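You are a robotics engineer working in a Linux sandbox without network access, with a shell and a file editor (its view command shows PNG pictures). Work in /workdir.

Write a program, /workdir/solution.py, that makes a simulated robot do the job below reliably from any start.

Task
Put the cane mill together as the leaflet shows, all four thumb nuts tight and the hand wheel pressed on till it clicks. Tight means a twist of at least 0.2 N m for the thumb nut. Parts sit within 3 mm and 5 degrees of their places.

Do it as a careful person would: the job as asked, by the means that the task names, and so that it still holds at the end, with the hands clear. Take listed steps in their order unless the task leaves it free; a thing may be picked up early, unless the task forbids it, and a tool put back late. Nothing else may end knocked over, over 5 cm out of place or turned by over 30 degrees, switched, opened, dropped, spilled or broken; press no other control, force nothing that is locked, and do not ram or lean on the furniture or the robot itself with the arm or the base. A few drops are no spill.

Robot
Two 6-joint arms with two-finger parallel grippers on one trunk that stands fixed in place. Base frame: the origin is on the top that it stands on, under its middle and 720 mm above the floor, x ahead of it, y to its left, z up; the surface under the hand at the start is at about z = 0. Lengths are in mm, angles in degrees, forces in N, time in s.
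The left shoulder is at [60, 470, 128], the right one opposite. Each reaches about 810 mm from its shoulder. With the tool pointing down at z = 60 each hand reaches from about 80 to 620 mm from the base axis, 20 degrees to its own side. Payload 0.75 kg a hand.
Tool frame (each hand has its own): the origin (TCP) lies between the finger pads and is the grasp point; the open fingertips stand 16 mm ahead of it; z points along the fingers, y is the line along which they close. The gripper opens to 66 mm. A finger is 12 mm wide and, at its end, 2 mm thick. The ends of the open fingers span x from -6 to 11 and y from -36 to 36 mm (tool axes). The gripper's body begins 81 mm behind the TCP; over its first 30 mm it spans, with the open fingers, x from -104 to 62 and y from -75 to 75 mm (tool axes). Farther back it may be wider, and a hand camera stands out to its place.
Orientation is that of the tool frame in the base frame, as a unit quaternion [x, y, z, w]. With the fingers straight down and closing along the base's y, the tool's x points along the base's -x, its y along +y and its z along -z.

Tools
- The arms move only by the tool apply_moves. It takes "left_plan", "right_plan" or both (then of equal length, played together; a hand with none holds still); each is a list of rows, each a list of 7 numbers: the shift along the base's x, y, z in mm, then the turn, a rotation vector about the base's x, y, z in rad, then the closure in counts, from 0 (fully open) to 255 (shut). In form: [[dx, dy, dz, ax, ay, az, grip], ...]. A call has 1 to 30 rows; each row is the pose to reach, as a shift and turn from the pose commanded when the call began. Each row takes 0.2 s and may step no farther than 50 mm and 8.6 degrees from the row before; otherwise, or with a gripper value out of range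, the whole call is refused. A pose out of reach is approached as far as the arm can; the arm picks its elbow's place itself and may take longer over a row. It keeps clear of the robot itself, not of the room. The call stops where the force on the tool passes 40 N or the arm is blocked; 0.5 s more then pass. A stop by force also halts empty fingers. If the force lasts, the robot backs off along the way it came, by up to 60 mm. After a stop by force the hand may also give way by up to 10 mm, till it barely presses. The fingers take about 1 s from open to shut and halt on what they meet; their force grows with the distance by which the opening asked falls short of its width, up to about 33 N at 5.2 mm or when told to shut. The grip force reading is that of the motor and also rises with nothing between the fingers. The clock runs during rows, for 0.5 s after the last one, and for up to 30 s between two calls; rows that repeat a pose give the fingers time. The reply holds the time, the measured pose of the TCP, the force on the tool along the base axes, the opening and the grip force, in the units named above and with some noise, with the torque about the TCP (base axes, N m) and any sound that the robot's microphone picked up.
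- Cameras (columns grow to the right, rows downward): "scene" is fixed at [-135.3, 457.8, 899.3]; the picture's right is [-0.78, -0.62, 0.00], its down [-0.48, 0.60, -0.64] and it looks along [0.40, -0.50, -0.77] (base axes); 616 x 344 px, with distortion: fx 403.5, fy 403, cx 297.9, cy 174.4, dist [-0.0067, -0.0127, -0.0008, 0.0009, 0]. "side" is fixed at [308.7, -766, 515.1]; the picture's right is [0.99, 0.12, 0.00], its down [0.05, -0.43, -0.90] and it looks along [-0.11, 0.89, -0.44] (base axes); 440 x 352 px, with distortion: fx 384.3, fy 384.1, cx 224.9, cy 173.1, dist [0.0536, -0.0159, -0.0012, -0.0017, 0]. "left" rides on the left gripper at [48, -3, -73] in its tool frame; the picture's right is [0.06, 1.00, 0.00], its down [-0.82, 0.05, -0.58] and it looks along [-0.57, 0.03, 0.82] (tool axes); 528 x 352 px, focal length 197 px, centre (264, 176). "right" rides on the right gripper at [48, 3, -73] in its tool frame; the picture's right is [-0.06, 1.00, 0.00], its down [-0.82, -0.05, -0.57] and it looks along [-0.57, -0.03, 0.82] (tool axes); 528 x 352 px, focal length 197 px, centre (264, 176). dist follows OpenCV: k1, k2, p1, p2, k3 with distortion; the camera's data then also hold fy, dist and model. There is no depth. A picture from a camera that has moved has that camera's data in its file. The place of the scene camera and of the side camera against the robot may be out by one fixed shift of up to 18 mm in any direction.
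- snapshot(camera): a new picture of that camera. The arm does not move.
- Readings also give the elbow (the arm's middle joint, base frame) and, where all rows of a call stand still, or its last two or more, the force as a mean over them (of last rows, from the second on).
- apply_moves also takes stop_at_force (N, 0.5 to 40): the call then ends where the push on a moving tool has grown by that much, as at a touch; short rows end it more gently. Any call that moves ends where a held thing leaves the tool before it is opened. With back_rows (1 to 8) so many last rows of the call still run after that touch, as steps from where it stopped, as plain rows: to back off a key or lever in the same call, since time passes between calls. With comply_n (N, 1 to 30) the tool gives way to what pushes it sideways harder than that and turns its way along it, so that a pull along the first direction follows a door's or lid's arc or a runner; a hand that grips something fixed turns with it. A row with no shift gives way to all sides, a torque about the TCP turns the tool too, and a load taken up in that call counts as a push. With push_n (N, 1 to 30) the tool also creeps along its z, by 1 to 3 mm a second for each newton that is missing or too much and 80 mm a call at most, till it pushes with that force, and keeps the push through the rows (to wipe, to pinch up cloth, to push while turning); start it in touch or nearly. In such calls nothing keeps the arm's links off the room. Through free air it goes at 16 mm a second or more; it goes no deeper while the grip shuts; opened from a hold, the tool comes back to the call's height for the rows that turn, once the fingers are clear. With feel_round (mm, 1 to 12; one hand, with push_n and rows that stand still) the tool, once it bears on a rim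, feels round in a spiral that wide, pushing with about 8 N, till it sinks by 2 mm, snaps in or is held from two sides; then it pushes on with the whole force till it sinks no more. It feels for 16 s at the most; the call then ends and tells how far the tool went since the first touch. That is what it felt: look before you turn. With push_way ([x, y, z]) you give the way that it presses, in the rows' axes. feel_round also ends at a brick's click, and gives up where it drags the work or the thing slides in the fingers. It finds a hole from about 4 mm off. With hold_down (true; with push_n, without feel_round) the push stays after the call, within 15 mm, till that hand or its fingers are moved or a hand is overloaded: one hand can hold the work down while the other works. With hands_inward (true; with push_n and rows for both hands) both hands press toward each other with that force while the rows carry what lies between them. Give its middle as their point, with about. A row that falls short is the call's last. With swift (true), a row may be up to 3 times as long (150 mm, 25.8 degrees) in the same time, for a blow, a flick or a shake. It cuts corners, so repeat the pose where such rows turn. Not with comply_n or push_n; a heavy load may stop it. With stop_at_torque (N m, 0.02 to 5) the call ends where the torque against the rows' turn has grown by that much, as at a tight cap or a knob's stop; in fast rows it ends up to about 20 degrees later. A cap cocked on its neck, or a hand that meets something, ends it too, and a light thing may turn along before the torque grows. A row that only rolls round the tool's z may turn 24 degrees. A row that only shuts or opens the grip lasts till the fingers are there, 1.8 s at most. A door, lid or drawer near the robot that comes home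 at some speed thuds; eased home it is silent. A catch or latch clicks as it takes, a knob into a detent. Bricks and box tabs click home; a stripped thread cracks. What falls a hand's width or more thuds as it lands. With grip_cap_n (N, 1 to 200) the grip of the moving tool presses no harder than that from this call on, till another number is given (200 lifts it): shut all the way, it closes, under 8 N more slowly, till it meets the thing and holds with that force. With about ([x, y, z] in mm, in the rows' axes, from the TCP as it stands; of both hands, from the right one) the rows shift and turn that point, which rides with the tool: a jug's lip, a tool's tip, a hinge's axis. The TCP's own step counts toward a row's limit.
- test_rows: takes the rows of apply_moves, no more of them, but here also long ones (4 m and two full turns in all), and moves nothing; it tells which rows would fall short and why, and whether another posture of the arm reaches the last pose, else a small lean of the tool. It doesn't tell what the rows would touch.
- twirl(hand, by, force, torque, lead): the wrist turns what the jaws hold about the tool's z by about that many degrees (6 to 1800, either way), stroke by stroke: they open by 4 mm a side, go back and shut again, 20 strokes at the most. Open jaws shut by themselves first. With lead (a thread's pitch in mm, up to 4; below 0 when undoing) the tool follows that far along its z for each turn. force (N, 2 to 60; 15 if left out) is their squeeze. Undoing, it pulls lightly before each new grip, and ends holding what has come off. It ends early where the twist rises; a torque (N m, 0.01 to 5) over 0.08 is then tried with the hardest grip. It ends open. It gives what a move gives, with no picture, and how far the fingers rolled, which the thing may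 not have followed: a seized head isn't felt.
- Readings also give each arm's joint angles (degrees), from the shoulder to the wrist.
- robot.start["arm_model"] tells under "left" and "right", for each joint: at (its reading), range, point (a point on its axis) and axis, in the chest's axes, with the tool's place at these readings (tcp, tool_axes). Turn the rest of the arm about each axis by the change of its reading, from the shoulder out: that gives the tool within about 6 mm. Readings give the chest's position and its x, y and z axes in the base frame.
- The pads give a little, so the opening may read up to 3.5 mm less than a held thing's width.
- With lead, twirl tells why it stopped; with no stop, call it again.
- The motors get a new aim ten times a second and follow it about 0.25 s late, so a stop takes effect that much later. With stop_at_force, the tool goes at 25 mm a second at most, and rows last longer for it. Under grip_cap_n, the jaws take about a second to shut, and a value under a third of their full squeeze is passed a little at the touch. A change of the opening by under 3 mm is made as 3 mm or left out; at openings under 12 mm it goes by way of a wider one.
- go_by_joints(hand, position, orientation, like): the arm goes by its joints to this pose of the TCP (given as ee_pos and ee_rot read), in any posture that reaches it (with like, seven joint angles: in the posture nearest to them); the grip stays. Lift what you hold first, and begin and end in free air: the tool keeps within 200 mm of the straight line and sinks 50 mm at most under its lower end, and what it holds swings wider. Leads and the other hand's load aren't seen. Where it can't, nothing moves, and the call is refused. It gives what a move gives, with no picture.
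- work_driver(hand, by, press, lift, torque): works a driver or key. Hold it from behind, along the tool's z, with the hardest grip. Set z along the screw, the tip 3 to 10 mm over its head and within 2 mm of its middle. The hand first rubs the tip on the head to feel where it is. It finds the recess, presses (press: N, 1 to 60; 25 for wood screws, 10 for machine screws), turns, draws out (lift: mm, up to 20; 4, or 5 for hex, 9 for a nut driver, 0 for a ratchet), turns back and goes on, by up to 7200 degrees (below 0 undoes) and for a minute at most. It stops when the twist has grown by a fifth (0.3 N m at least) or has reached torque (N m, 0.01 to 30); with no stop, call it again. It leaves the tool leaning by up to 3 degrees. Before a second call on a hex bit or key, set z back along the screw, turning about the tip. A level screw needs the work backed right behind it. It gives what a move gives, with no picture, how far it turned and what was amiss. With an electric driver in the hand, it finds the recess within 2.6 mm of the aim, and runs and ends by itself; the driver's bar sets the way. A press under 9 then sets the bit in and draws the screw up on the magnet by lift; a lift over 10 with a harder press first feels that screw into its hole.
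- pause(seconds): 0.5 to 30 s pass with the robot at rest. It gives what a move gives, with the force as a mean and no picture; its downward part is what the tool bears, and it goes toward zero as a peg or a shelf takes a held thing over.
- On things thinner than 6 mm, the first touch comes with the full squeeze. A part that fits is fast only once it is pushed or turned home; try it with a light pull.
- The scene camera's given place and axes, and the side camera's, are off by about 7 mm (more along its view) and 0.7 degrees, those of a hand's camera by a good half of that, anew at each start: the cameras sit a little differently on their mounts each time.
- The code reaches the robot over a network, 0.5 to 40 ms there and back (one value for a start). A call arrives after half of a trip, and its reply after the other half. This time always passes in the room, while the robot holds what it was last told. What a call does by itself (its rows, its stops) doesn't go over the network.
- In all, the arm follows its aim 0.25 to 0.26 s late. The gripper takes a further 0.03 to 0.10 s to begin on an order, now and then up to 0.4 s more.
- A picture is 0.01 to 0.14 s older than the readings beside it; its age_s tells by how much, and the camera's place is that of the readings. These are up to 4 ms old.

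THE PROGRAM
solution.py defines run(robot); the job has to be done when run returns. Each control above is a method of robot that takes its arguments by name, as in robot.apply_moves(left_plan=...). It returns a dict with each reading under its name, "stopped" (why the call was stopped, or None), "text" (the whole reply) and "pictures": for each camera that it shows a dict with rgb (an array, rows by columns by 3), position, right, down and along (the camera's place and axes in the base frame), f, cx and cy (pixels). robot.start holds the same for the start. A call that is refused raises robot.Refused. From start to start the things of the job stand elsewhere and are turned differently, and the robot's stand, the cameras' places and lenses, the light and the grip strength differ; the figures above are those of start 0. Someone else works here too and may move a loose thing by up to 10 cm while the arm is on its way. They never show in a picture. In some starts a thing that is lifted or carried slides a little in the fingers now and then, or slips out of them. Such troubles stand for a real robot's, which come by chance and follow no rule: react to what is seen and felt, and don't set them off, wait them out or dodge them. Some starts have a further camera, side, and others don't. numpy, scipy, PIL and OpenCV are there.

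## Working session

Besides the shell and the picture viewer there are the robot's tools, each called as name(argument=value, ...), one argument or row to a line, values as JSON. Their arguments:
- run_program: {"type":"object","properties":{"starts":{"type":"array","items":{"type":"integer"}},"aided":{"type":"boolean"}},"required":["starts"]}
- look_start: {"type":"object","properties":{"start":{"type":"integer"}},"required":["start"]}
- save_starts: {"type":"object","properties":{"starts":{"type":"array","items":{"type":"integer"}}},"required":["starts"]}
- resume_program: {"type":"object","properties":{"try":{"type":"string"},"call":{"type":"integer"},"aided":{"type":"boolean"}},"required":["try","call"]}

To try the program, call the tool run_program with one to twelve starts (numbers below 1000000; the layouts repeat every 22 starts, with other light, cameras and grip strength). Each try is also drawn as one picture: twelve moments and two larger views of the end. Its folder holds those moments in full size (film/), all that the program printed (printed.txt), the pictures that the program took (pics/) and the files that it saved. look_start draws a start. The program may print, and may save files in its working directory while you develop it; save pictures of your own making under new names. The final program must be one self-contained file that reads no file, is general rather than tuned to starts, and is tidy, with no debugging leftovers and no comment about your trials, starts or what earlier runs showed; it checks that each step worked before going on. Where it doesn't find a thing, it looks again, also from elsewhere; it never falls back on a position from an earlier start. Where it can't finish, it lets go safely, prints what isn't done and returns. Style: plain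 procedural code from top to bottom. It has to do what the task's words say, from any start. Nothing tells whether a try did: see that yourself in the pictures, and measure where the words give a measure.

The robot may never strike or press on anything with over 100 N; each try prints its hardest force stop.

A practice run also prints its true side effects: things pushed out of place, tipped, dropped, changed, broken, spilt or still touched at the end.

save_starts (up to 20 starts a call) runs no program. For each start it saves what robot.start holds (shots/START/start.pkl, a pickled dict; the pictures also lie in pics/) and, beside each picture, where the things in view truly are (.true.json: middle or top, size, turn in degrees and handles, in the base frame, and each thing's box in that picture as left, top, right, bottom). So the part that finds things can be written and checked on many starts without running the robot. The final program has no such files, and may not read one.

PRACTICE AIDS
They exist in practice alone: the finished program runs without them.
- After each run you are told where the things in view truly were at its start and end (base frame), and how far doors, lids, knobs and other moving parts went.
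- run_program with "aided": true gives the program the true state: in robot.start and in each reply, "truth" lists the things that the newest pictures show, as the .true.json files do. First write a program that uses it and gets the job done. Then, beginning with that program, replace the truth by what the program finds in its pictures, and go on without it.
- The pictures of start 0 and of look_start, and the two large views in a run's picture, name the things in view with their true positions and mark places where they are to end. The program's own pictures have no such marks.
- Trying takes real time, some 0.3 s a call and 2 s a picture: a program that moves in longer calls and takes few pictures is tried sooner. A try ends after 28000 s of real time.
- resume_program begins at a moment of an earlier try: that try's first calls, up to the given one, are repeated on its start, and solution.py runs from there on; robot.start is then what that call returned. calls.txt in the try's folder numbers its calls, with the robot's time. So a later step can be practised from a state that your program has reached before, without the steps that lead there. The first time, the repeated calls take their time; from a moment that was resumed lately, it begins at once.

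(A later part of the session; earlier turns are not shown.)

```bash
cd /workdir; cat src/a_*.py src/b_*.py src/c_*.py src/d_*.py
```

```text
"""Puts the hand cane mill together.

The hand cameras' pictures are matched with edge models of the parts. One Kalman filter turns the
matches into the places of the parts and the errors of the two arms. Grips and paths are chosen
against solid models, and each step is looked at before the next one begins.
Lengths are in mm; a pose is a 4 x 4 matrix; a step is a shift and a rotation vector.
"""
import functools
import itertools
from types import SimpleNamespace

import cv2
import numpy as np
from scipy.spatial import ConvexHull
from scipy.spatial.transform import Rotation

# ---------------------------------------------------------------- poses

X, Y, Z = np.eye(3)


def turn(vector):
    return Rotation.from_rotvec(vector).as_matrix()


def pose(point=(0, 0, 0), rotation=np.eye(3)):
    out = np.eye(4)
    out[:3, :3], out[:3, 3] = rotation, point
    return out


def shift(x, y, z):
    return pose((x, y, z))


def spin(axis, degrees):
    return pose(rotation=turn(np.asarray(axis) * np.radians(degrees)))


def inverse(a):
    return pose(-a[:3, :3].T @ a[:3, 3], a[:3, :3].T)


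def place(a, points):
    return np.asarray(points, float) @ a[:3, :3].T + a[:3, 3]


def unit(v):
    return v / np.maximum(np.linalg.norm(v, axis=-1, keepdims=True), 1e-9)


def nudge(a, step):
    """The pose a, shifted by step[:3] and turned about its own origin by step[3:]."""
    return pose(a[:3, 3] + step[:3], turn(step[3:]) @ a[:3, :3])


def gap(a, b):
    """The step that nudges pose a onto pose b."""
    return np.r_[b[:3, 3] - a[:3, 3], Rotation.from_matrix(b[:3, :3] @ a[:3, :3].T).as_rotvec()]


def apart(a, b):
    """Distance and angle in degrees between two poses."""
    step = gap(a, b)
    return np.linalg.norm(step[:3]), np.degrees(np.linalg.norm(step[3:]))


def spread(mm, degrees):
    """The covariance of a step, from its standard deviations."""
    return np.diag(np.r_[np.ones(3) * mm, np.radians(np.ones(3) * degrees)] ** 2)


DOWN = spin(Y, 180)
# ---------------------------------------------------------------- the arms' geometry

HANDS = ("left", "right")
SIDE = {"left": 1, "right": -1}
SHOULDER = {"left": np.array([60.0, 470.0, 128.0]), "right": np.array([60.0, -470.0, 128.0])}
UPPER_ARM, FOREARM, HAND = np.array([59.55, 0.0, 300.0]), 300.0, 199.8
JOINT_AXES = (Z, Y, Y, Z, Y, Z)
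JOINT_LINKS = (0 * Z, 0 * Z, UPPER_ARM, FOREARM * Z, 0 * Z, 0 * Z)


def chain(hand, joints):
    """The tool's pose, and the place and axis of each joint, for six joint angles in rad."""
    at, points, axes = pose(SHOULDER[hand]), [], []
    for link, axis, rotation in zip(JOINT_LINKS, JOINT_AXES, turn(np.array(JOINT_AXES) * joints[:, None])):
        at = at @ pose(link, rotation)
        points.append(at[:3, 3])
        axes.append(at[:3, :3] @ axis)
    return at @ shift(0, 0, HAND), np.array(points), np.array(axes)


def joints_for(hand, tools):
    """Joint angles for one tool pose or an array of them, with the elbow up and the wrist bent forward."""
    wrist = tools[..., :3, 3] - HAND * tools[..., :3, 2] - SHOULDER[hand]
    upper, far = np.linalg.norm(UPPER_ARM), np.linalg.norm(wrist, axis=-1)
    bend = np.arccos(np.clip((far ** 2 - upper ** 2 - FOREARM ** 2) / (2 * upper * FOREARM), -1, 1))
    waist = np.arctan2(wrist[..., 1], wrist[..., 0])
    lean = np.arccos(wrist[..., 2] / far) - np.arctan2(FOREARM * np.sin(bend), upper + FOREARM * np.cos(bend))
    forearm = turn(np.outer(waist, Z)) @ turn(np.outer(lean + bend, Y))
    rest = forearm.reshape(tools[..., :3, :3].shape).swapaxes(-1, -2) @ tools[..., :3, :3]
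    skew = np.arctan2(UPPER_ARM[0], UPPER_ARM[2])
    return np.stack([waist, lean - skew, bend + skew, np.arctan2(rest[..., 1, 2], rest[..., 0, 2]),
                     np.arccos(np.clip(rest[..., 2, 2], -1, 1)), np.arctan2(rest[..., 2, 1], -rest[..., 2, 0])], axis=-1)


def strain(hand, joints):
    """A cost that grows as the joints near their limits, and is infinite beyond them."""
    waist, _, elbow, roll, pitch, spindle = np.moveaxis(np.degrees(joints), -1, 0)
    margins = np.stack([(76.4 + SIDE[hand] * waist) / 7, (elbow - 33) / 20, (165 - elbow) / 15, (155 - abs(roll)) / 20,
                        (pitch - 15) / 20, (122 - pitch) / 8, (168 - abs(spindle)) / 25])
    return np.where(margins.min(axis=0) < 0, np.inf, 2 * (np.maximum(1 - margins, 0) ** 2).sum(axis=0))
# ---------------------------------------------------------------- shapes
# An edge point is a place, a tangent and a radius: with a radius, it is the flank of a rod
# about that place. A solid is convex. Round things have their axis along z.

def line(a, b, radius=0.0):
    a, b = np.array(a, float), np.array(b, float)
    count = max(2, round(np.linalg.norm(b - a) / 4))
    points = a + (b - a) * (np.arange(count)[:, None] + 0.5) / count
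    return np.column_stack([points, np.tile(unit(b - a), (count, 1)), np.full(count, radius)])


def outline(corners):
    return np.vstack([line(a, b) for a, b in zip(corners, np.roll(corners, 1, axis=0))])


def circle(radius, z, x=0, y=0, count=12):
    angle = 2 * np.pi * np.arange(count) / count
    return np.column_stack([x + radius * np.cos(angle), y + radius * np.sin(angle), np.full(count, z)])


def oblong(xs, ys, z):
    (x0, x1), (y0, y1) = [v if isinstance(v, tuple) else (-v, v) for v in (xs, ys)]
    return np.array([[x0, y0, z], [x1, y0, z], [x1, y1, z], [x0, y1, z]], float)


def ring(radius, z, x=0, y=0):
    points = circle(radius, z, x, y, round(8 + 1.2 * radius))
    return np.column_stack([points, unit(np.cross(Z, points - [x, y, z])), np.zeros(len(points))])


def flanks(radius, z0, z1, x=0, y=0):
    return np.vstack([line((x, y, z0), (x, y, z1), side * radius) for side in (-1, 1)])


def uprights(xs, ys, z0, z1):
    return np.vstack([line(a, b) for a, b in zip(oblong(xs, ys, z0), oblong(xs, ys, z1))])


def notched(x, ys, z, notch=6.6):
    return np.vstack([outline(oblong(xs, ys, z)) for xs in ((-x, -notch), (notch, x))])


def prism(bottom, top):
    """The faces of the solid between two loops of corners, and points along its edges."""
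    faces = np.unique(ConvexHull(np.vstack([bottom, top])).equations.round(4), axis=0)
    edges = np.vstack([outline(bottom), outline(top)] + [line(a, b) for a, b in zip(bottom, top)])
    return faces, np.vstack([bottom, top, edges[:, :3]])


def box(xs, ys, z0, z1):
    return prism(oblong(xs, ys, z0), oblong(xs, ys, z1))


def rod(radius, z0, z1, x=0, y=0):
    return prism(circle(radius, z0, x, y), circle(radius, z1, x, y))


def make_shape(solids, edges=(np.zeros((0, 7)),)):
    most, pieces = max(len(faces) for faces, _ in solids), [points for _, points in solids]
    skin = np.vstack(pieces)
    skin = skin[np.unique((skin / 4).round(), axis=0, return_index=True)[1]]
    core = np.vstack([0.7 * points + 0.3 * points.mean(axis=0) for points in pieces])
    low, high = skin.min(axis=0), skin.max(axis=0)
    return SimpleNamespace(faces=np.array([np.resize(faces, (most, 4)) for faces, _ in solids]), pieces=pieces,
                           skin=skin, core=core[np.linspace(0, len(core) - 1, 41).astype(int)], edges=np.vstack(edges),
                           low=low, high=high, middle=(low + high) / 2, radius=np.linalg.norm(high - low) / 2)


BOARD_TOP = 12.0
STUDS = [(x, y) for x in (27, -27) for y in (40, -40)]
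BASE_TOP, CHEEK_TOP, STUD_TOP = 19.5, 75.0, 162.0


def frame_shape():
    solids = [box(75, 95, 0, BASE_TOP)]
    edges = [outline(oblong(74.8, 94.8, BASE_TOP)), outline(oblong(73.3, 93.6, 1.1))]
    for ys in ((32.2, 47.6), (-47.6, -32.2)):
        solids.append(box(40, ys, BASE_TOP, CHEEK_TOP))
        edges += [notched(39.8, ys, CHEEK_TOP), uprights(39.8, ys, BASE_TOP, CHEEK_TOP),
                  outline(oblong(39.8, ys, BASE_TOP))]
    for x, y in STUDS:
        solids.append(rod(3.9, CHEEK_TOP, STUD_TOP, x, y))
        edges += [flanks(3.85, CHEEK_TOP, STUD_TOP - 1, x, y), ring(3.1, STUD_TOP, x, y)]
    return make_shape(solids, edges)


def bar_shape(x, y, height, top_edges):
    holes = [ring(4.35, z, side * 27) for side in (-1, 1) for z in (0, height)]
    return make_shape([box(x, y, 0, height)], [top_edges, notched(x, y, 0), uprights(x, y, 0, height)] + holes)


def pan_shape():
    edges = []
    for x, y, z in ((58.2, 29.5, 22.5), (56.0, 29.2, 0.0)):
        edges += [line((6 - x, side * y, z), (x - 6, side * y, z)) for side in (-1, 1)]
        edges += [line((side * x, 6 - y, z), (side * x, y - 6, z)) for side in (-1, 1)]
    walls = [box(xs, 29.5, 0, 23) for xs in ((-58, -56.5), (56.5, 58))]
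    walls += [box(58, ys, 0, 23) for ys in ((-29.5, -28), (28, 29.5))]
    return make_shape(walls + [box(58, 29.5, 0, 1.5)], edges)


def roller_shape(*ends):
    pieces = [(18.9, -27.6, 27.6), (5.85, 27.6, 51.2), (5.85, -51.7, -27.6), *ends]
    edges = [flanks(*piece) for piece in pieces] + [ring(21.5, 51.2), ring(21.5, 62.4)]
    edges += [ring(radius, z) for radius, *heights in (pieces[0], *ends) for z in heights]
    edges.append(ring(5.85, -51.7))
    return make_shape([rod(*piece) for piece in pieces + [(21, 51.2, 62.4)]], edges)


def cover_shape():
    edges = [outline(oblong(40.3, 49.6, 3.2)), ring(8.35, 3.2), ring(8.35, 21.3), flanks(8.35, 3.2, 21.3)]
    edges += [ring(4.7, 3.2, x, y) for x, y in STUDS]
    return make_shape([box(40.3, 49.6, 0, 3.2), rod(8.35, 3.2, 21.3)], edges)


def nut_shape():
    edges = [ring(12.85, 16.3), ring(12.85, 5.8), ring(3.5, 16.3), flanks(12.85, 5.8, 16.3)]
    return make_shape([rod(12.85, 5.8, 16.3), rod(7, 0, 5.8)], edges)


def wheel_shape():
    edges = [ring(radius, z) for radius in (44.8, 55.9) for z in (2.4, 13.3)]
    edges += [ring(13.9, 24.7), ring(5.8, 24.7), flanks(13.9, 13, 24.7),
              flanks(8.3, 21, 56, 0, -50), ring(8.3, 56, 0, -50)]
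    loops = [place(spin(Z, angle), [[44.8, 0, 2.4], [55.9, 0, 2.4], [55.9, 0, 13.3], [44.8, 0, 13.3]])
             for angle in range(0, 361, 20)]
    solids = [prism(a, b) for a, b in zip(loops, loops[1:])]
    for angle in range(-90, 270, 72):
        low, high = [place(spin(Z, angle), oblong((14, 45), 4, z)) for z in (3, 10)]
        solids.append(prism(low, high))
        edges += [line(high[0], high[1]), line(high[2], high[3])]
    return make_shape(solids + [rod(13.9, 0, 24.7), rod(8.3, 13, 58, 0, -50)], edges)


def finger_solids(opening, side):
    tip, knee, root = [oblong(xs, (side * (opening / 2 + inner), side * (opening / 2 + outer)), z)
                       for xs, inner, outer, z in (((-1.6, 8.2), 0, 2.2, 16), ((-24, 23), 5, 27, -45),
                                                   ((-24, 23), 7, 40, -74))]
    return [prism(tip, knee), prism(knee, root)]


@functools.cache
def gripper_shape(opening):
    """The gripper in its tool's axes: rail, camera, bracket, motors and fingers."""
    plate = [np.array([[x, side * y, z] for side in (1, -1) for x, y in ((23.5, 76), (-22, 76), (-44, 15))[::side]])
             for z in (-110, -89)]
    solids = [box((-22, 21), 76, -89, -74), prism(*plate), box((40, 62), 13, -95, -74), box((-112, -60), 23, -136, -95),
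              box((-60, -35), 15, -136, -110), box(29, 29, -136, -123), box((-37, 14), 19, -136, -110),
              box(38, 38, -220, -136)]
    return make_shape(solids + finger_solids(opening, -1) + finger_solids(opening, 1))


def finger_outline(opening):
    """The rail, and the edges of the fingers as their own camera sees them."""
    corners = np.array([[-21.5, 5.5, -39.7], [-1.6, 0.05, 15.8], [8.1, 0.05, 15.8],
                        [8.1, 2.0, 15.8], [15.4, 17.1, -19.7]]) + Y * opening / 2
    edges = [line(*corners[i:i + 2] * [1, side, 1]) for side in (-1, 1) for i in (0, 1, 3)]
    return make_shape([box(22, 53, -108, -81)], edges)


SHAPES = {
    "board": make_shape([box(135, 320, -BOARD_TOP, 0)], [outline(oblong(135, 320, 0))]),
    "frame": frame_shape(),
    "pan": pan_shape(),
    "short roller": roller_shape(),
    "long roller": roller_shape((8.6, -59.8, -51.7), (5.5, -79.4, -59.8)),
    "block": bar_shape(40, 8.05, 42.3, notched(40, 8.05, 42.3)),
    "saddle": bar_shape(39.7, 7.8, 24, outline(oblong(39.7, 7.8, 24))),
    "cover": cover_shape(),
    "nut": nut_shape(),
    "wheel": wheel_shape(),
}
COLOURS = {"frame": "green", "pan": "steel", "short roller": "steel", "long roller": "steel", "block": "nylon",
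           "saddle": "brass", "cover": "green", "nut": "brass", "wheel": "red"}


def heights_over(shape, points):
    """How far each point lies outside each face of each solid."""
    return np.moveaxis(shape.faces[..., :3] @ points.T, -1, 0) + shape.faces[..., 3]


def shadowed(shape, at, eye, points, grown=-0.45):
    """Which of the points the shape, grown by that much, hides from the eye."""
    eye, points = place(inverse(at), eye), place(inverse(at), points)
    near = np.linalg.norm(np.cross(unit(points - eye), shape.middle - eye), axis=1) < shape.radius
    first, last = heights_over(shape, eye[None]) - grown, heights_over(shape, points[near]) - grown
    crossing = first / (first - last + 1e-12)
    enters = np.where(last < first, crossing, 0).max(axis=2)
    leaves = np.where(last >= first, crossing, 1).min(axis=2)
    near[near] = (np.maximum(enters, 0) < np.minimum(leaves, 1)).any(axis=1)
    return near


def room_between(a, b, enough=30.0):
    """The free distance between two (shape, pose) pairs, up to enough; below 0 they overlap."""
    for (shape, at), (other, other_at) in ((a, b), (b, a)):
        points = place(inverse(at) @ other_at, other.skin)
        points = points[((points > shape.low - enough) & (points < shape.high + enough)).all(axis=1)]
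        if len(points):
            enough = min(enough, max(heights_over(shape, points).max(axis=2).min(), -2.0))
    return enough
# ---------------------------------------------------------------- what is known
# Each unknown has six places in the filter's covariance. An arm has four unknowns: the offsets of
# its joints, the set of its base, the seat of its camera, and a slack that fades as it moves.
# A thing has one: its pose on its parent, which is the room (None), the frame or an arm.

world = SimpleNamespace(robot=None, reply=None, arms={}, things=[], frame=None, board=None, views=[], fixtures=[],
                        heard="", covariance=np.zeros((0, 0)), chance=np.random.default_rng(0))
SLACK = spread(0.8, 0.15)
PINCH = np.array([3.3, 0, 10])


def add_unknown(covariance):
    size = len(world.covariance)
    world.covariance = np.pad(world.covariance, (0, 6))
    world.covariance[size:, size:] = covariance
    return slice(size, size + 6)


def forget(slot, covariance):
    world.covariance[slot], world.covariance[:, slot] = 0, 0
    world.covariance[slot, slot] = covariance


def loosen(thing, covariance):
    world.covariance[thing.slot, thing.slot] += covariance


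def need(condition, trouble):
    if not condition:
        raise RuntimeError(trouble)


def tool_reading(reply, hand):
    return pose(reply[hand + "_ee_pos"], Rotation.from_quat(reply[hand + "_ee_rot"]).as_matrix())


def camera_reading(picture):
    u, _, v = np.linalg.svd(np.column_stack([picture["right"], picture["down"], picture["along"]]))
    return pose(picture["position"], u @ v)


def add_arm(hand, start):
    reading = tool_reading(start, hand)
    world.arms[hand] = SimpleNamespace(
        hand=hand, reading=reading, opening=start[hand + "_gripper_width"], grip=0,
        aimed=reading[:3, :3], lead=np.zeros(6),
        offsets=np.zeros(6), offsets_slot=add_unknown(np.diag(np.radians([1.0, 1.5, 2.0, 3.0, 3.0, 3.0]) ** 2)),
        base=pose(SHOULDER[hand]), base_slot=add_unknown(spread(3.0, 0.5)),
        slack=np.zeros(6), slack_slot=add_unknown(SLACK),
        mount=inverse(reading) @ camera_reading(start["pictures"][hand]), mount_slot=add_unknown(spread(4.0, 0.5)))


def add_thing(kind, at, covariance):
    thing = SimpleNamespace(kind=kind, shape=SHAPES[kind], parent=None, local=at, slot=add_unknown(covariance),
                            seen=None, lost=False)
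    world.things.append(thing)
    return thing


def is_arm(node):
    return hasattr(node, "hand")


def take_readings(reply):
    world.reply = reply
    for hand, arm in world.arms.items():
        reading = tool_reading(reply, hand)
        mm, degrees = apart(arm.reading, reading)
        kept = np.exp(-mm / 150 - degrees / 60)
        arm.reading, arm.opening, arm.slack = reading, reply[hand + "_gripper_width"], arm.slack * kept
        world.covariance[arm.slack_slot] *= kept
        world.covariance[:, arm.slack_slot] *= kept
        world.covariance[arm.slack_slot, arm.slack_slot] += (1 - kept ** 2) * SLACK


def true_chain(arm, joints):
    """As chain, with the arm's errors."""
    footing = arm.base @ pose(-SHOULDER[arm.hand])
    tool, points, axes = chain(arm.hand, joints + arm.offsets)
    return nudge(footing @ tool, arm.slack), place(footing, points), axes @ footing[:3, :3].T


def joints_now(arm):
    return joints_for(arm.hand, arm.reading)


def joints_at(arm, tools):
    """The joint readings at which the tool truly has this pose, or each of these."""
    tools = np.array(tools)
    tools[..., :3, 3] -= arm.slack[:3]
    tools[..., :3, :3] = turn(-arm.slack[3:]) @ tools[..., :3, :3]
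    return joints_for(arm.hand, pose(SHOULDER[arm.hand]) @ inverse(arm.base) @ tools) - arm.offsets


def where(node):
    """The true pose of a thing, or of an arm's tool."""
    if node is None:
        return np.eye(4)
    if is_arm(node):
        return true_chain(node, joints_now(node))[0]
    return where(node.parent) @ node.local


def attach(thing, parent, covariance):
    thing.local, thing.parent = inverse(where(parent)) @ where(thing), parent
    forget(thing.slot, covariance)


def lever(point, pivot, axes=np.eye(3)):
    """Carries a step about the pivot, given in these axes, over to the point."""
    return np.block([[axes, np.cross(axes.T, point - pivot).T], [np.zeros((3, 3)), axes]])


def square_in_grip(thing, mm, degrees):
    """The pads hold a thing square and midway between them; it may slide and turn along them by about so much."""
    ideal = inverse(thing.grip.at)
    free = lever(ideal[:3, 3], PINCH)[:, [0, 2, 4]] * [mm, mm, np.radians(degrees)]
    if thing.kind not in ("pan", "block", "saddle"):
        free = np.column_stack([free, np.r_[0, 0, 0, np.radians(degrees) * ideal[:3, 2]]])
    weights = np.array([1, 1, 1, 30, 30, 30])
    step = free @ np.linalg.lstsq(free * weights[:, None], gap(ideal, thing.local) * weights, rcond=None)[0]
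    thing.local = nudge(ideal, step)
    tilt = lever(thing.local[:3, 3], PINCH)
    forget(thing.slot, free @ free.T + tilt @ spread(0.4, [0.3, 0.3, 0.7]) @ tilt.T)


def sway(node, point):
    """The step of a point that rides on the node, for a change in each unknown."""
    if node is None:
        return np.zeros((6, len(world.covariance)))
    if not is_arm(node):
        out = sway(node.parent, point)
        out[:, node.slot] = lever(point, where(node)[:3, 3], where(node.parent)[:3, :3])
        return out
    out = sway(None, point)
    tool, points, axes = true_chain(node, joints_now(node))
    out[:, node.offsets_slot] = np.vstack([np.cross(axes, point - points).T, axes.T])
    out[:, node.base_slot] = lever(point, node.base[:3, 3])
    out[:, node.slack_slot] = lever(point, tool[:3, 3])
    return out


def sway_seen(arm, node):
    """As sway, for the node's origin and as the arm's camera sees it."""
    point, tool = where(node)[:3, 3], where(arm)
    out = sway(node, point) - sway(arm, point)
    out[:, arm.mount_slot] = -lever(point, (tool @ arm.mount)[:3, 3], tool[:3, :3])
    return out


def correct(change):
    for arm in world.arms.values():
        arm.offsets, arm.slack = arm.offsets + change[arm.offsets_slot], arm.slack + change[arm.slack_slot]
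        arm.base, arm.mount = nudge(arm.base, change[arm.base_slot]), nudge(arm.mount, change[arm.mount_slot])
    for thing in world.things:
        thing.local = nudge(thing.local, change[thing.slot])


def fuse(arm, node, match):
    """Takes in that the arm's camera saw the node as the match tells."""
    in_camera, change = inverse(where(arm) @ arm.mount) @ match.unbiased, np.zeros(len(world.covariance))
    for _ in range(3):
        effect = sway_seen(arm, node)
        missed = gap(where(node), where(arm) @ arm.mount @ in_camera) + effect @ change
        linked = world.covariance @ effect.T
        gain = linked @ np.linalg.solve(np.eye(6) + match.weight @ effect @ linked, match.weight)
        correct(gain @ missed - change)
        change = gain @ missed
    world.covariance -= gain @ linked.T
    world.covariance = (world.covariance + world.covariance.T) / 2
```

```bash
cd /workdir; cat src/g_*.py src/h_*.py
```

```text
# ---------------------------------------------------------------- moving

FOREARM_SHAPE = make_shape([rod(34, -FOREARM, 20)])
TABLE = make_shape([box((-200, 800), 800, -8, 0)])
TRUNK = make_shape([rod(52, 0, 500)])
LEAFLET = make_shape([box((378, 600), (-260, 300), 0, 205),
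                      prism(oblong((382, 600), (-225, 265), 200), oblong((478, 600), (-225, 265), 470))])
CRADLE = make_shape([box(23, 20, 0, 12)])


def arm_bodies(arm, joints, opening):
    """The gripper and the forearm as (shape, pose) pairs."""
    tool, points, axes = true_chain(arm, joints)
    forearm = pose(points[3], np.column_stack([np.cross(axes[4], axes[3]), axes[4], axes[3]]))
    return [(gripper_shape(round(opening)), tool), (FOREARM_SHAPE, forearm)]


def held_by(arm):
    return [thing for thing in world.things if thing.parent is arm]


def obstacles(arm=None, but=None):
    """What stands in the way, as (shape, pose) pairs; for an arm, the other arm too."""
    bodies = [(shape, np.eye(4)) for shape in (TABLE, TRUNK, LEAFLET)] + world.fixtures
    bodies += [(thing.shape, where(thing)) for thing in world.things if thing is not but and not is_arm(thing.parent)]
    for other in world.arms.values():
        if arm is not None and other is not arm:
            bodies += arm_bodies(other, joints_now(other), other.opening)
    return bodies


def rooms(bodies, others, enough):
    """The free distance from the bodies to each of the others, up to enough."""
    out = np.full(len(others), float(enough))
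    middles = np.array([place(at, shape.middle) for shape, at in others])
    radii = np.array([shape.radius for shape, _ in others])
    for shape, at in bodies:
        within = place(inverse(at), middles)
        outside = np.linalg.norm(within - np.clip(within, shape.low, shape.high), axis=1)
        for index in np.flatnonzero(outside < radii + enough):
            out[index] = room_between((shape, at), others[index], out[index])
    return out


def call(name, **arguments):
    """Calls a control of the robot. A stop that wasn't asked for is a trouble."""
    reply = getattr(world.robot, name)(**arguments)
    take_readings(reply)
    world.heard += reply["text"].partition("heard:")[2].partition("\n")[0]
    moved = [arm for hand, arm in world.arms.items() if hand + "_plan" in arguments or hand == arguments.get("hand")]
    stopped = reply["stopped"] or ("a pose is out of reach" if "out of reach" in reply["text"] else "")
    for arm in moved:
        if stopped or name == "go_by_joints":
            arm.aimed, arm.lead = arm.reading[:3, :3], np.zeros(6)
        for thing in held_by(arm):
            if arm.grip == 255 and ("left the tool" in stopped or arm.opening < 0.3 * thing.grip.width):
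                attach(thing, None, spread(10, 10))
                thing.lost = True
                need(False, f"the {thing.kind} slipped out of the fingers")
    need(not stopped or "asked" in stopped, stopped)
    return reply


def friction_play(arm):
    """How far each joint's aim has to lead before the joint follows."""
    reach = np.linalg.norm((arm.reading[:3, 3] - SHOULDER[arm.hand])[:2])
    return np.radians([0.3, reach / 600, 0.2 + reach / 1200, 0.05, 0.17, 0.25])


def follow(arm, path, lead=1.0, **options):
    """Plays joint angles from the present ones on, leading the friction by that share of it."""
    play, before, leads = lead * friction_play(arm), joints_now(arm), [arm.lead]
    for change in np.diff(path, axis=0):
        leads.append(np.clip(leads[-1] + 10 * change, -play, play))
    aim = pose(chain(arm.hand, path[0] + arm.lead)[0][:3, 3], arm.aimed)
    sag = joints_for(arm.hand, aim) - path[0] - arm.lead
    aims = [aim] + [chain(arm.hand, joints)[0] for joints in (path + sag + leads)[1:]]
    for first in range(0, len(aims) - 1, 30):
        rows = [[*gap(aims[first], later), arm.grip] for later in aims[first + 1:first + 31]]
        if call("apply_moves", **{arm.hand + "_plan": rows}, **options)["stopped"]:
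            return
        arm.aimed = aims[first + len(rows)][:3, :3]
    moved = joints_now(arm) - before
    arm.lead = np.clip(leads[-1] + (3 * moved if "push_n" in options else path[-1] - path[0] - moved), -play, play)


def aim_afresh(arm):
    """Commands the present pose outright, so that the rows that follow start from a known one."""
    call("go_by_joints", hand=arm.hand, position=arm.reading[:3, 3].tolist(), like=world.reply[arm.hand + "_joint angles"],
         orientation=Rotation.from_matrix(arm.reading[:3, :3]).as_quat().tolist())


def roll(arm, degrees, advance=0.0, pace=20.0, **options):
    """Turns the last joint alone, pace degrees a row, and advances along its axis. Tells whether it went all the way."""
    axis, count = arm.aimed[:, 2], 1 + int(abs(degrees) / pace)
    rows = [[*(share * advance * axis), *(share * np.radians(degrees) * axis), arm.grip]
            for share in np.arange(1, count + 1) / count]
    stopped = call("apply_moves", **{arm.hand + "_plan": rows}, **options)["stopped"]
    if not stopped:
        arm.aimed = turn(np.radians(degrees) * axis) @ arm.aimed
        arm.lead[5] = np.sign(degrees) * friction_play(arm)[5]
    return not stopped


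def glide(arm, goal, pace=12.0, dwell=0, **options):
    """Moves the tool straight to a pose, pace mm a row, and dwells there for so many rows."""
    start = where(arm)
    mm, degrees = apart(start, goal)
    shares = np.r_[np.linspace(0, 1, 2 + int(max(mm / pace, degrees / 4))), np.ones(dwell)]
    follow(arm, joints_at(arm, [nudge(start, share * gap(start, goal)) for share in shares]), **options)


def home_in(arm, goal, mm, degrees=1.5, tries=8, point=(0, 0, 0)):
    """Repeats what is left of the way, as the soft joints stop short, until a point of the tool is there."""
    for _ in range(tries):
        off = np.linalg.norm(place(where(arm), point) - place(goal, point))
        if off < mm and apart(where(arm), goal)[1] < degrees:
            return True
        glide(arm, goal)
        need(np.linalg.norm(force_on(arm)) < 26, "the hand meets something")
    return False


def as_read(arm, way):
    """A true direction at the tool, as the arm's readings have it."""
    return unit(chain(arm.hand, joints_at(arm, pose(20 * way) @ where(arm)))[0][:3, 3] - arm.reading[:3, 3])


def press(arm, goal, way, force, dwell=0):
    """Glides to the goal while pushing that way with that force."""
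    glide(arm, goal, dwell=dwell, push_n=force, push_way=as_read(arm, way).tolist())


def force_on(arm):
    return np.array(world.reply[arm.hand + "_wrist_force"])


def bear(*pushes):
    """For each (arm, force) pair, shifts the arm's aim a little, so that it pushes more nearly with that force."""
    call("apply_moves", **{arm.hand + "_plan": [[*(0.3 * (force + force_on(arm))), 0, 0, 0, arm.grip]]
                           for arm, force in pushes})


def retreat(arm, away):
    """Backs the tool off in a straight line, with care at first, and no farther than it reaches."""
    start, length = where(arm), np.linalg.norm(away)
    for mm in [mm for mm in (7, 18, 45, 80, 120, 160) if mm < length] + [length]:
        goal = pose(mm * unit(away)) @ start
        if joints_at(arm, goal)[2] > np.radians(25):
            glide(arm, goal)


def set_opening(arm, opening):
    arm.grip = 255 if opening == 0 else int(np.clip((66 - opening) / 0.257, 0, 255))
    follow(arm, np.array([joints_now(arm)] * 2), lead=0.2)


def joint_path(arm, corners):
    """Joint angles along straight runs between the corners, eased at both ends, one for each row."""
    fine = np.vstack([np.linspace(a, b, 12)[:-1] for a, b in zip(corners, corners[1:])] + corners[-1:])
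    tools = [chain(arm.hand, joints)[0] for joints in fine]
    rows = np.cumsum([0] + [np.max(np.array(apart(a, b)) / [28, 6.5]) + 1e-6 for a, b in zip(tools, tools[1:])])
    shares = np.linspace(0, 1, int(1.25 * rows[-1]) + 3)
    marks = rows[-1] * (shares - 0.2 * np.sin(2 * np.pi * shares) / (2 * np.pi))
    return np.column_stack([np.interp(marks, rows, angles) for angles in fine.T])


def detours(start, end):
    """Lists of corners from start to end: straight, then with the arm raised, then at random."""
    raised, begun = np.radians([0, -1, 0, 0, 1, 0]), start + 0.04 * (end - start)
    yield [start, end]
    for first, last in sorted(itertools.product((0, 8, 16, 28), repeat=2), key=sum)[1:]:
        yield [start, begun + first * raised, end + last * raised, end]
    for _ in range(400):
        scatter = np.radians(world.chance.normal(0, [8, 12, 12, 5, 12, 30], (2, 6)))
        yield [start, begun + 12 * raised + scatter[0], end + 12 * raised + scatter[1], end]


def travel(arm, goal, margin=22.0):
    """Takes the tool, and what it holds, to a pose along a path with room around it."""
    others, loads = obstacles(arm), held_by(arm)

    def room(joints):
        bodies = arm_bodies(arm, joints, arm.opening)
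        tool = bodies[0][1]
        off_shoulder = min(np.linalg.norm((tool[:3, 3] - SHOULDER[arm.hand])[:2]) - 165, margin)
        return np.r_[rooms(bodies + [(load.shape, tool @ load.local) for load in loads], others, margin), off_shoulder]

    start, end = joints_now(arm), joints_at(arm, goal)
    needed = np.minimum(room(start), room(end)) - 3
    for corners in detours(start, end):
        if any(np.isinf(strain(arm.hand, corner)) for corner in corners[1:-1]):
            continue
        path = joint_path(arm, corners)
        order = world.chance.permutation(2 * len(path) - 1)
        if all((room((path[index // 2] + path[(index + 1) // 2]) / 2) >= needed).all() for index in order):
            return follow(arm, path)
    raise RuntimeError(f"the {arm.hand} hand finds no free path")


def rest_pose(arm):
    return shift(210, SIDE[arm.hand] * 380, 230) @ DOWN


def park(arm):
    if apart(where(arm), rest_pose(arm))[0] > 40:
        travel(arm, rest_pose(arm))


def use(arm):
    """Gets the other arm out of the way."""
    for other in world.arms.values():
        if other is not arm:
            park(other)
# ---------------------------------------------------------------- choosing grips

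ABOVE = 50.0


def grips_at(points, facings, leans, width, pinch=PINCH):
    """Tool poses in a part's axes that pinch it at the points; the first point and no lean cost least."""
    return [SimpleNamespace(at=pose(point) @ facing @ spin(Y, lean) @ inverse(pose(pinch)), width=width,
                            cost=(lean / 22) ** 2 + np.linalg.norm(np.subtract(point, points[0])) / 25)
            for point, facing, lean in itertools.product(points, facings, leans)]


def from_above(every, first=0):
    return [spin(Z, yaw) @ DOWN for yaw in range(first, 360, every)]


def along_bar(z):
    return [(x, 0, z) for x in (0, -10, 10, -20, 20)]


LEANS = range(-32, 33, 8)
ROLLER_GRIPS = grips_at([(0, 0, z) for z in (5, -3, 12, -11)], [spin(Z, yaw) @ spin(Y, 90) @ spin(Z, flip)
                        for yaw in range(0, 360, 9) for flip in (0, 180)], (-20, -10, -5, 0, 5, 10, 20), 37.8,
                        PINCH + 1.5 * Z)
GRIPS = {
    "pan": [grip for x, y in itertools.product((-57.3, 57.3), (0, -9, 9))
            for grip in grips_at([(x, y, 17.5)], from_above(180, 90), (-5, 0, 5), 1.5)],
    "short roller": ROLLER_GRIPS,
    "long roller": ROLLER_GRIPS,
    "block": grips_at(along_bar(31), from_above(180), LEANS, 16),
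    "saddle": grips_at(along_bar(16), from_above(180), LEANS, 16),
    "cover": grips_at([(0, 0, 12.5)], from_above(30), LEANS, 16.7),
    "nut": grips_at([(0, 0, 10.5)], from_above(20), LEANS, 25.7),
    "wheel": grips_at([(0, 0, 19)], from_above(18), (0,), 27.8),
}


def strain_along(arm, tools, away):
    """The strain of reaching each of the tool poses from that far away."""
    tilt = np.degrees(np.arccos(np.clip(-tools[..., 2, 2], -1, 1))) if away[2] > 1 else 0
    return sum(strain(arm.hand, joints_at(arm, at)) for at in (tools, pose(away) @ tools)) / 2 + (tilt / 30) ** 2


def clearances(arm, tool, away, opening, others):
    """How close the arm comes to each of the others on that way to a pose, up to 12 mm."""
    return np.min([rooms(arm_bodies(arm, joints_at(arm, pose(share * away) @ tool), opening), others, 12)
                   for share in (0, 0.2, 0.5, 1)], axis=0)


def crowding(arm, tool, away, opening, others):
    """A cost for small clearances; infinite if the arm would touch."""
    free = clearances(arm, tool, away, opening, others)
    return np.inf if free.min() < 1 else ((12 - free) ** 2).sum() / 30


def carry_costs(starts, goals, grips, away):
    """The cost of each hand, grip, start and goal, before obstacles are counted."""
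    holds = np.array([grip.at for grip in grips])[:, None]
    return np.array([strain_along(arm, np.array(starts) @ holds, ABOVE * Z)[:, :, None]
                     + strain_along(arm, np.array(goals) @ holds, away)[:, None]
                     for arm in world.arms.values()]) + np.array([grip.cost for grip in grips])[:, None, None]


def plan_carry(thing, start, goals, grips, away):
    """The best hand, grip and goal for taking the thing from start to a goal, or None."""
    costs, others = carry_costs([start], goals, grips, away)[:, :, 0], obstacles(but=thing)
    best, lifting = None, {}
    for index in np.argsort(costs, axis=None)[:150]:
        hand, which, goal = np.unravel_index(index, costs.shape)
        arm, grip, cost = world.arms[HANDS[hand]], grips[which], costs[hand, which, goal]
        if cost >= (best.cost - 0.3 if best else np.inf):
            break
        if (hand, which) not in lifting:
            lifting[hand, which] = crowding(arm, start @ grip.at, ABOVE * Z, grip.width + 20,
                                            others + [(thing.shape, start)])
        cost += lifting[hand, which]
        if cost < (best.cost if best else np.inf):
            cost += crowding(arm, goals[goal] @ grip.at, away, grip.width + 6, others)
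        if cost < (best.cost if best else np.inf):
            best = SimpleNamespace(arm=arm, grip=grip, goal=goals[goal], cost=cost)
    return best


def plan_stopover(thing, goals, grips, away):
    """A plan for putting the thing down on the board at a spot from which it can go to a goal, or None."""
    board, others = where(world.board), obstacles(but=thing)
    lying = RESTS[thing.kind][0].copy()
    lying[2, 3] = -place(lying, thing.shape.skin)[:, 2].min()
    yaws = [0] if thing.kind == "nut" else range(0, 180, 45)
    spots = [board @ shift(x, y, 0) @ spin(Z, yaw) @ lying
             for x in range(-90, 91, 20) for y in range(-240, 241, 20) for yaw in yaws]
    spots = [spot for spot in spots if abs((inverse(board) @ spot)[1, 3]) > 100 or (inverse(board) @ spot)[0, 3] < -30]
    spots = [spot for spot in spots if rooms([(thing.shape, shift(0, 0, 8) @ spot)], others, 7.5).min() > 7]
    costs = (carry_costs([where(thing)], spots, GRIPS[thing.kind], ABOVE * Z).min(axis=(0, 1, 2))
             + carry_costs(spots, goals, grips, away).min(axis=(0, 1, 3))
             + [apart(spot, where(thing))[0] / 400 for spot in spots])
    best = None
    for index in np.argsort(costs)[:25]:
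        if costs[index] >= (best.cost - 1 if best else np.inf):
            break
        first = plan_carry(thing, where(thing), [spots[index]], GRIPS[thing.kind], ABOVE * Z)
        second = first and plan_carry(thing, spots[index], goals, grips, away)
        if second and (best is None or first.cost + second.cost < best.cost):
            best, first.cost = first, first.cost + second.cost
    return best
```

```bash
cd /workdir; cat src/i_*.py src/j_*.py
```

```text
# ---------------------------------------------------------------- finding the parts

KIT = ("wheel", "cover", "saddle", "saddle", "nut", "nut", "nut", "nut", "pan", "short roller", "short roller",
       "block", "block")
VIEWPOINTS = ((200, 170, 230, -65, 10), (290, 170, 210, -120, 5), (230, 270, 140, -85, 0),
              (185, 240, 150, 0, -14), (210, 190, 150, 80, -5), (190, 90, 225, -15, -14))


def viewpoint(arm, x, y, z, yaw, pitch):
    side = SIDE[arm.hand]
    return shift(x, side * y, z) @ spin(Z, side * yaw) @ spin(Y, -pitch) @ DOWN


def find_frame(arm, view):
    found = search("frame", [view], [], doubt=spread([8, 8, 10], [3, 3, 7]))
    if found:
        world.frame = add_thing("frame", settled("frame", found.at), resting_doubt("frame", 30, 10))
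        fuse(arm, world.frame, found.match)
        world.board = add_thing("board", where(world.frame) @ shift(-45, 0, 0), spread([8, 8, 0.05], [0.02, 0.02, 1.5]))


def look_around(scatter):
    """Each hand looks over its half of the board, from the viewpoints or scattered about them."""
    for arm in world.arms.values():
        use(arm)
        set_opening(arm, 66)
        for spot in VIEWPOINTS:
            tool = viewpoint(arm, *(spot + scatter * world.chance.uniform([-25, -10, 0, -30, -5], [10, 40, 25, 30, 5])))
            if np.isfinite(strain(arm.hand, joints_at(arm, tool)) + crowding(arm, tool, Z, 66, obstacles(arm))):
                travel(arm, tool)
                view = look(arm)
                if world.frame is None:
                    find_frame(arm, view)


def look_over(point, count, sought=None):
    """Looks down at a point from that many sides, or until the sought thing is seen."""
    tools = np.array([grip.at for height in (130, 180, 230)
                      for grip in grips_at([point], from_above(30), (-15, 0, 15), 66, (0, 0, height))])
    arms, others = list(world.arms.values()), obstacles()
    costs = np.array([strain_along(arm, tools, 10 * Z) for arm in arms]) + tools[:, 2, 3] / 50
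    while count and np.isfinite(costs.min()):
        hand, index = np.unravel_index(costs.argmin(), costs.shape)
        costs[hand, index] = np.inf
        if crowding(arms[hand], tools[index], 10 * Z, 66, others) == 0:
            use(arms[hand])
            travel(arms[hand], tools[index])
            set_opening(arms[hand], 66)
            look(arms[hand])
            costs += 3 * np.maximum(tools[:, :3, 0] @ tools[index, :3, 0], 0) + 2 * (np.arange(2) != hand)[:, None]
            count = 0 if sought and sought.seen else count - 1


def fresh(views):
    """The views, with their places worked out from what is now known of the arms."""
    for view in views:
        view.at = true_chain(view.arm, view.joints)[0] @ view.arm.mount
    return views


def locate(kind):
    """The resting pose of a thing of this kind that isn't known yet. Looks again until it shows."""
    for scatter in (0.5, 1, 1, None):
        found = search(kind, fresh(world.views), world.things) or search(kind, world.views, world.things, 20)
        if found:
            return settled(kind, found.at)
        need(scatter, f"the {kind} is nowhere to be seen")
        look_around(scatter)


def find_again(thing):
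    point = where(thing)[:3, 3] * [1, 1, 0] + BOARD_TOP * Z
    gone = [other for other in world.things if other is thing or other.parent is thing]
    world.things, world.views = [other for other in world.things if all(other is not one for one in gone)], []
    look_over(point, 2)
    thing.parent, thing.local, thing.lost = None, locate(thing.kind), False
    forget(thing.slot, resting_doubt(thing.kind, 3, 3))
    world.things = gone + world.things if thing is world.frame else world.things + gone


def survey():
    """Finds the frame and the parts that aren't known yet, and tells the long roller from the short one."""
    for scatter in (0, 1, 1):
        if world.frame is None:
            look_around(scatter)
    need(world.frame, "the frame is nowhere to be seen")
    for kind in KIT[len(world.things) - 2:]:
        add_thing(kind, locate(kind), resting_doubt(kind, 2, 2))
    rollers = [thing for thing in world.things if thing.kind == "short roller"]
    steel = [view.colours["steel"] for view in world.views]
    longer = max(rollers, key=lambda roller: painted(
        world.views, steel, place(where(roller), np.outer(range(-76, -55, 2), Z))).mean())
    longer.kind, longer.shape = "long roller", SHAPES["long roller"]
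    for roller in rollers:
        world.fixtures.append((CRADLE, pose([*where(roller)[:2, 3], BOARD_TOP], where(world.board)[:3, :3])))
# ---------------------------------------------------------------- taking and leaving things

def confirm(arm, thing):
    """Looks, and makes sure that the thing is about where it should be. One that is held or fitted may be hidden."""
    look(arm, thing)
    if not thing.seen and (thing.seen is False or thing.parent is None):
        thing.lost = thing.parent is None
        raise RuntimeError(f"the {thing.kind} isn't seen where it should be")


def grasp(thing, plan, approach=ABOVE, way=Z):
    """Comes from that far along that way, looking as it goes, and shuts the fingers on the thing.

    A grip that fails costs more from then on.
    """
    arm, grip = plan.arm, plan.grip

    def over(height):
        return pose(height * way) @ where(thing) @ grip.at

    grip.cost += 2
    use(arm)
    set_opening(arm, grip.width + 20)
    travel(arm, over(approach))
    if thing.parent is None:
        loosen(thing, resting_doubt(thing.kind, 3, 3))
    confirm(arm, thing)
    for height in np.arange(22, approach - 10, 25)[::-1]:
        home_in(arm, over(height), 3, tries=4)
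    confirm(arm, thing)
    need(clearances(arm, over(0), 22 * way, arm.opening - 4, obstacles(but=thing)).min() > 0,
         f"there is no room for the fingers round the {thing.kind}")
    home_in(arm, over(8), 2.5, tries=4, point=PINCH)
    home_in(arm, over(0), 1.8, point=PINCH)
    set_opening(arm, 0)
    need(max(grip.width - 4, 0.6) < arm.opening < grip.width + 3, f"the fingers missed the {thing.kind}")
    thing.grip, grip.cost = grip, grip.cost - 2
    attach(thing, arm, spread(1.5, 2.5))


def pick_up(thing, plan):
    grasp(thing, plan)
    thing.home = where(thing)
    glide(plan.arm, shift(0, 0, ABOVE) @ where(plan.arm))
    confirm(plan.arm, thing)


def let_go(thing, parent, at, doubt, away):
    """Opens the fingers and backs off; the thing should then have about that pose on that parent."""
    arm = thing.parent
    set_opening(arm, arm.opening + 12)
    attach(thing, parent, doubt)
    thing.local = at
    retreat(arm, away)
    look(arm, thing)


def set_down(thing, goal):
    arm = thing.parent

    def over(height):
        return shift(0, 0, height) @ goal @ inverse(thing.local)

    travel(arm, over(ABOVE))
    look(arm)
    for height, mm in ((20, 3), (8, 2.5), (0, 2)):
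        home_in(arm, over(height), mm, tries=4, point=thing.local[:3, 3])
    let_go(thing, None, settled(thing.kind, where(thing)), resting_doubt(thing.kind, 4, 4), ABOVE * Z)


# ---------------------------------------------------------------- putting parts in their seats
# A seat is a pose in the frame's axes. A part goes in against the direction out, over the last
# entry mm; one that is let go drop mm short slides home by itself.

def make_step(name, kind, seat, entry, drop=0.0, gate=None, out=Z):
    turns = range(0, 360, 18) if kind in ROUND else (0, 180)
    return SimpleNamespace(name=name, kind=kind, seats=[seat @ spin(Z, angle) for angle in turns], seat=seat,
                           entry=entry, drop=drop, gate=gate, out=out, thing=None)


ROUND = ("short roller", "long roller", "nut", "wheel")
THREAD_TOP, COVER_TOP, PITCH = 155.0, 144.2, 1.25
PAN = make_step("juice pan", "pan", shift(0, 0, BASE_TOP), 143, gate=63)
SHORT_ROLLER = make_step("short roller", "short roller", shift(0, 0, CHEEK_TOP) @ spin(X, -90), 108, gate=28)
BLOCKS = [make_step(hand + " block", "block", shift(0, 40 * SIDE[hand], CHEEK_TOP), 87, 4) for hand in HANDS[::-1]]
LONG_ROLLER = make_step("long roller", "long roller", shift(0, 0, 117) @ spin(X, -90), 66, gate=28)
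SADDLES = [make_step(hand + " saddle", "saddle", shift(0, 40 * SIDE[hand], 117), 45, 10) for hand in HANDS]
COVER = make_step("cover", "cover", shift(0, 0, 141), 21)
NUTS = [make_step(f"thumb nut {1 + index}", "nut", shift(*STUDS[stud], THREAD_TOP), STUD_TOP - THREAD_TOP)
        for index, stud in enumerate((0, 3, 1, 2))]
WHEEL = make_step("hand wheel", "wheel", shift(0, -59.8, 117) @ spin(X, 90), 20, out=-Y)


def on_frame(thing):
    return inverse(where(world.frame)) @ where(thing)


def misfit(step):
    """How far out of its seat the part still is, how far beside it, and by how many degrees it is turned."""
    off = gap(step.seat, on_frame(step.thing))
    if step.kind in ROUND:
        off[3:] = np.arccos(np.clip(step.seat[:3, 2] @ on_frame(step.thing)[:3, 2], -1, 1)) * X
    height = off[:3] @ step.out
    return height, np.linalg.norm(off[:3] - height * step.out), np.degrees(np.linalg.norm(off[3:]))


def way_out(step):
    return where(world.frame)[:3, :3] @ step.out


def tool_for(step, height, aside=np.zeros(3)):
    """The tool's pose that holds the part so far out of its seat."""
    return where(world.frame) @ pose(height * step.out + aside) @ step.seat @ inverse(step.thing.local)


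def fetch(step):
    """Picks the part up in a grip that lets it go to its seat; where there is none, by way of another spot."""
    frame = where(world.frame)
    goals = [frame @ pose(step.drop * step.out) @ seat for seat in step.seats]
    away = (step.entry + 15 - step.drop) * way_out(step)
    step.thing = thing = step.thing or min((thing for thing in world.things if thing.kind == step.kind and not thing.parent),
                                           key=lambda thing: apart(where(thing), goals[0])[0])
    plan = plan_carry(thing, where(thing), goals, GRIPS[step.kind], away)
    if plan is None:
        stopover = plan_stopover(thing, goals, GRIPS[step.kind], away)
        need(stopover, f"no hand can take the {step.kind}")
        pick_up(thing, stopover)
        set_down(thing, stopover.goal)
        plan = plan_carry(thing, where(thing), goals, GRIPS[step.kind], away)
        need(plan, f"no hand can bring the {step.kind} to its seat")
    step.arm, step.grip, step.seat = plan.arm, plan.grip, pose(-step.drop * step.out) @ inverse(frame) @ plan.goal
    pick_up(thing, plan)


def feel_in(step, depth):
    """Presses the part on lightly until it is that near its seat, trying round about where it sticks."""
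    before, stuck = np.inf, 0
    for _ in range(22):
        height = misfit(step)[0]
        if height < depth:
            return True
        stuck, before = (stuck + 1 if height > before - 0.7 else 0), height
        aside = min(stuck // 3, 2) * spin(step.out, 137 * stuck)[:3, 0]
        press(step.thing.parent, tool_for(step, max(height - (1 if stuck else 3), depth - 1), aside), -way_out(step), 5)
    return False


def enter(step):
    """Brings the part before its seat. One with holes is then felt onto its studs or its shaft."""
    thing, arm = step.thing, step.thing.parent
    travel(arm, tool_for(step, step.entry + 16))
    loosen(world.frame, resting_doubt("frame", 1, 0.5))
    confirm(arm, thing)
    world.frame.lost = world.frame.seen is False
    need(not world.frame.lost, "the frame isn't where it was")
    away = (step.entry - step.drop) * way_out(step)
    if clearances(arm, tool_for(step, step.drop), away, arm.opening, obstacles(but=thing)).min() < -1.5:
        set_down(thing, thing.home)
        raise RuntimeError(f"the {step.kind} has slid too far in the fingers")
    home_in(arm, tool_for(step, step.entry + 8), 2.5, tries=5, point=thing.local[:3, 3])
    look(arm)
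    if not step.gate:
        depth = step.entry - (10 if step is WHEEL else 4.5)
        feel_in(step, depth)
        look(arm)
        need(misfit(step)[0] < depth + 1.5 and misfit(step)[1] < 3.5, f"the {step.kind} doesn't go on")


def descend(step, height):
    """Takes the part down to that height over its seat, in short stretches, feeling its way past each snag."""
    for _ in range(12):
        left = misfit(step)[0] - height
        if left < 2:
            return
        stretch = min(left, 30, 0.6 * left + 1 if left < 20 else left - 6)
        glide(step.thing.parent, tool_for(step, height + left - stretch), stop_at_force=16)
        still = misfit(step)[0] - height
        if still > max(left - 0.6 * stretch, 3) and not feel_in(step, height + max(still - 3, 2.5)):
            return


def lower(step):
    """Takes the part down to its seat. One that goes between the cheeks is lined up again just above them."""
    arm = step.thing.parent
    if step.gate and misfit(step)[0] > step.gate:
        descend(step, step.gate)
        look(arm)
        home_in(arm, tool_for(step, step.gate), 1.8, tries=6, point=step.thing.local[:3, 3])
    for _ in range(2):
        if misfit(step)[0] > step.drop + 2:
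            descend(step, step.drop)
            look(arm)
    for _ in range(6 if "roller" in step.kind else 0):
        if misfit(step)[1] > 1.2:
            glide(arm, tool_for(step, 0.5))
    need(misfit(step)[0] < step.drop + 3.5 and misfit(step)[1] < 5, f"the {step.kind} doesn't go down")


def sits(step):
    height, beside, degrees = misfit(step)
    return abs(height) < 3.5 and beside < (2.4 if "roller" in step.kind else 3.5) and degrees < 7


def fit(step):
    """Puts a part into its seat from above, or mends how it sits there."""
    if step.thing and step.thing.parent is world.frame:
        grasp(step.thing, step, max(step.entry + 15, ABOVE))
    else:
        if not (step.thing and step.thing.parent):
            fetch(step)
        enter(step)
    if step.kind != "nut":
        lower(step)
    doubt = spread([0.6, 2.0 if step.gate else 0.6, 1 + step.drop / 5], 1.5)
    let_go(step.thing, world.frame, step.seat, doubt, max(step.entry + 12 - misfit(step)[0], 35) * Z)
    if not step.thing.seen:
        look_over(where(step.thing)[:3, 3], 2, step.thing)
    step.thing.lost = not step.thing.seen
    need(step.thing.seen, f"the {step.kind} isn't seen in its seat")
    need(sits(step), f"the {step.kind} doesn't sit right")


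def found_on_way_in(step):
    """Whether a part that went missing near its seat is in it, or caught on its way in."""
    thing = step.thing
    for height, doubt in ((0, 2), (step.entry / 2, step.entry / 3)) if misfit(step)[1] < 30 else ():
        attach(thing, world.frame, spread(1 + doubt * abs(step.out), 2))
        thing.local = pose(height * step.out) @ step.seat
        look_over(where(thing)[:3, 3], 3, thing)
        if thing.seen:
            thing.lost = False
            return True
    return False
```

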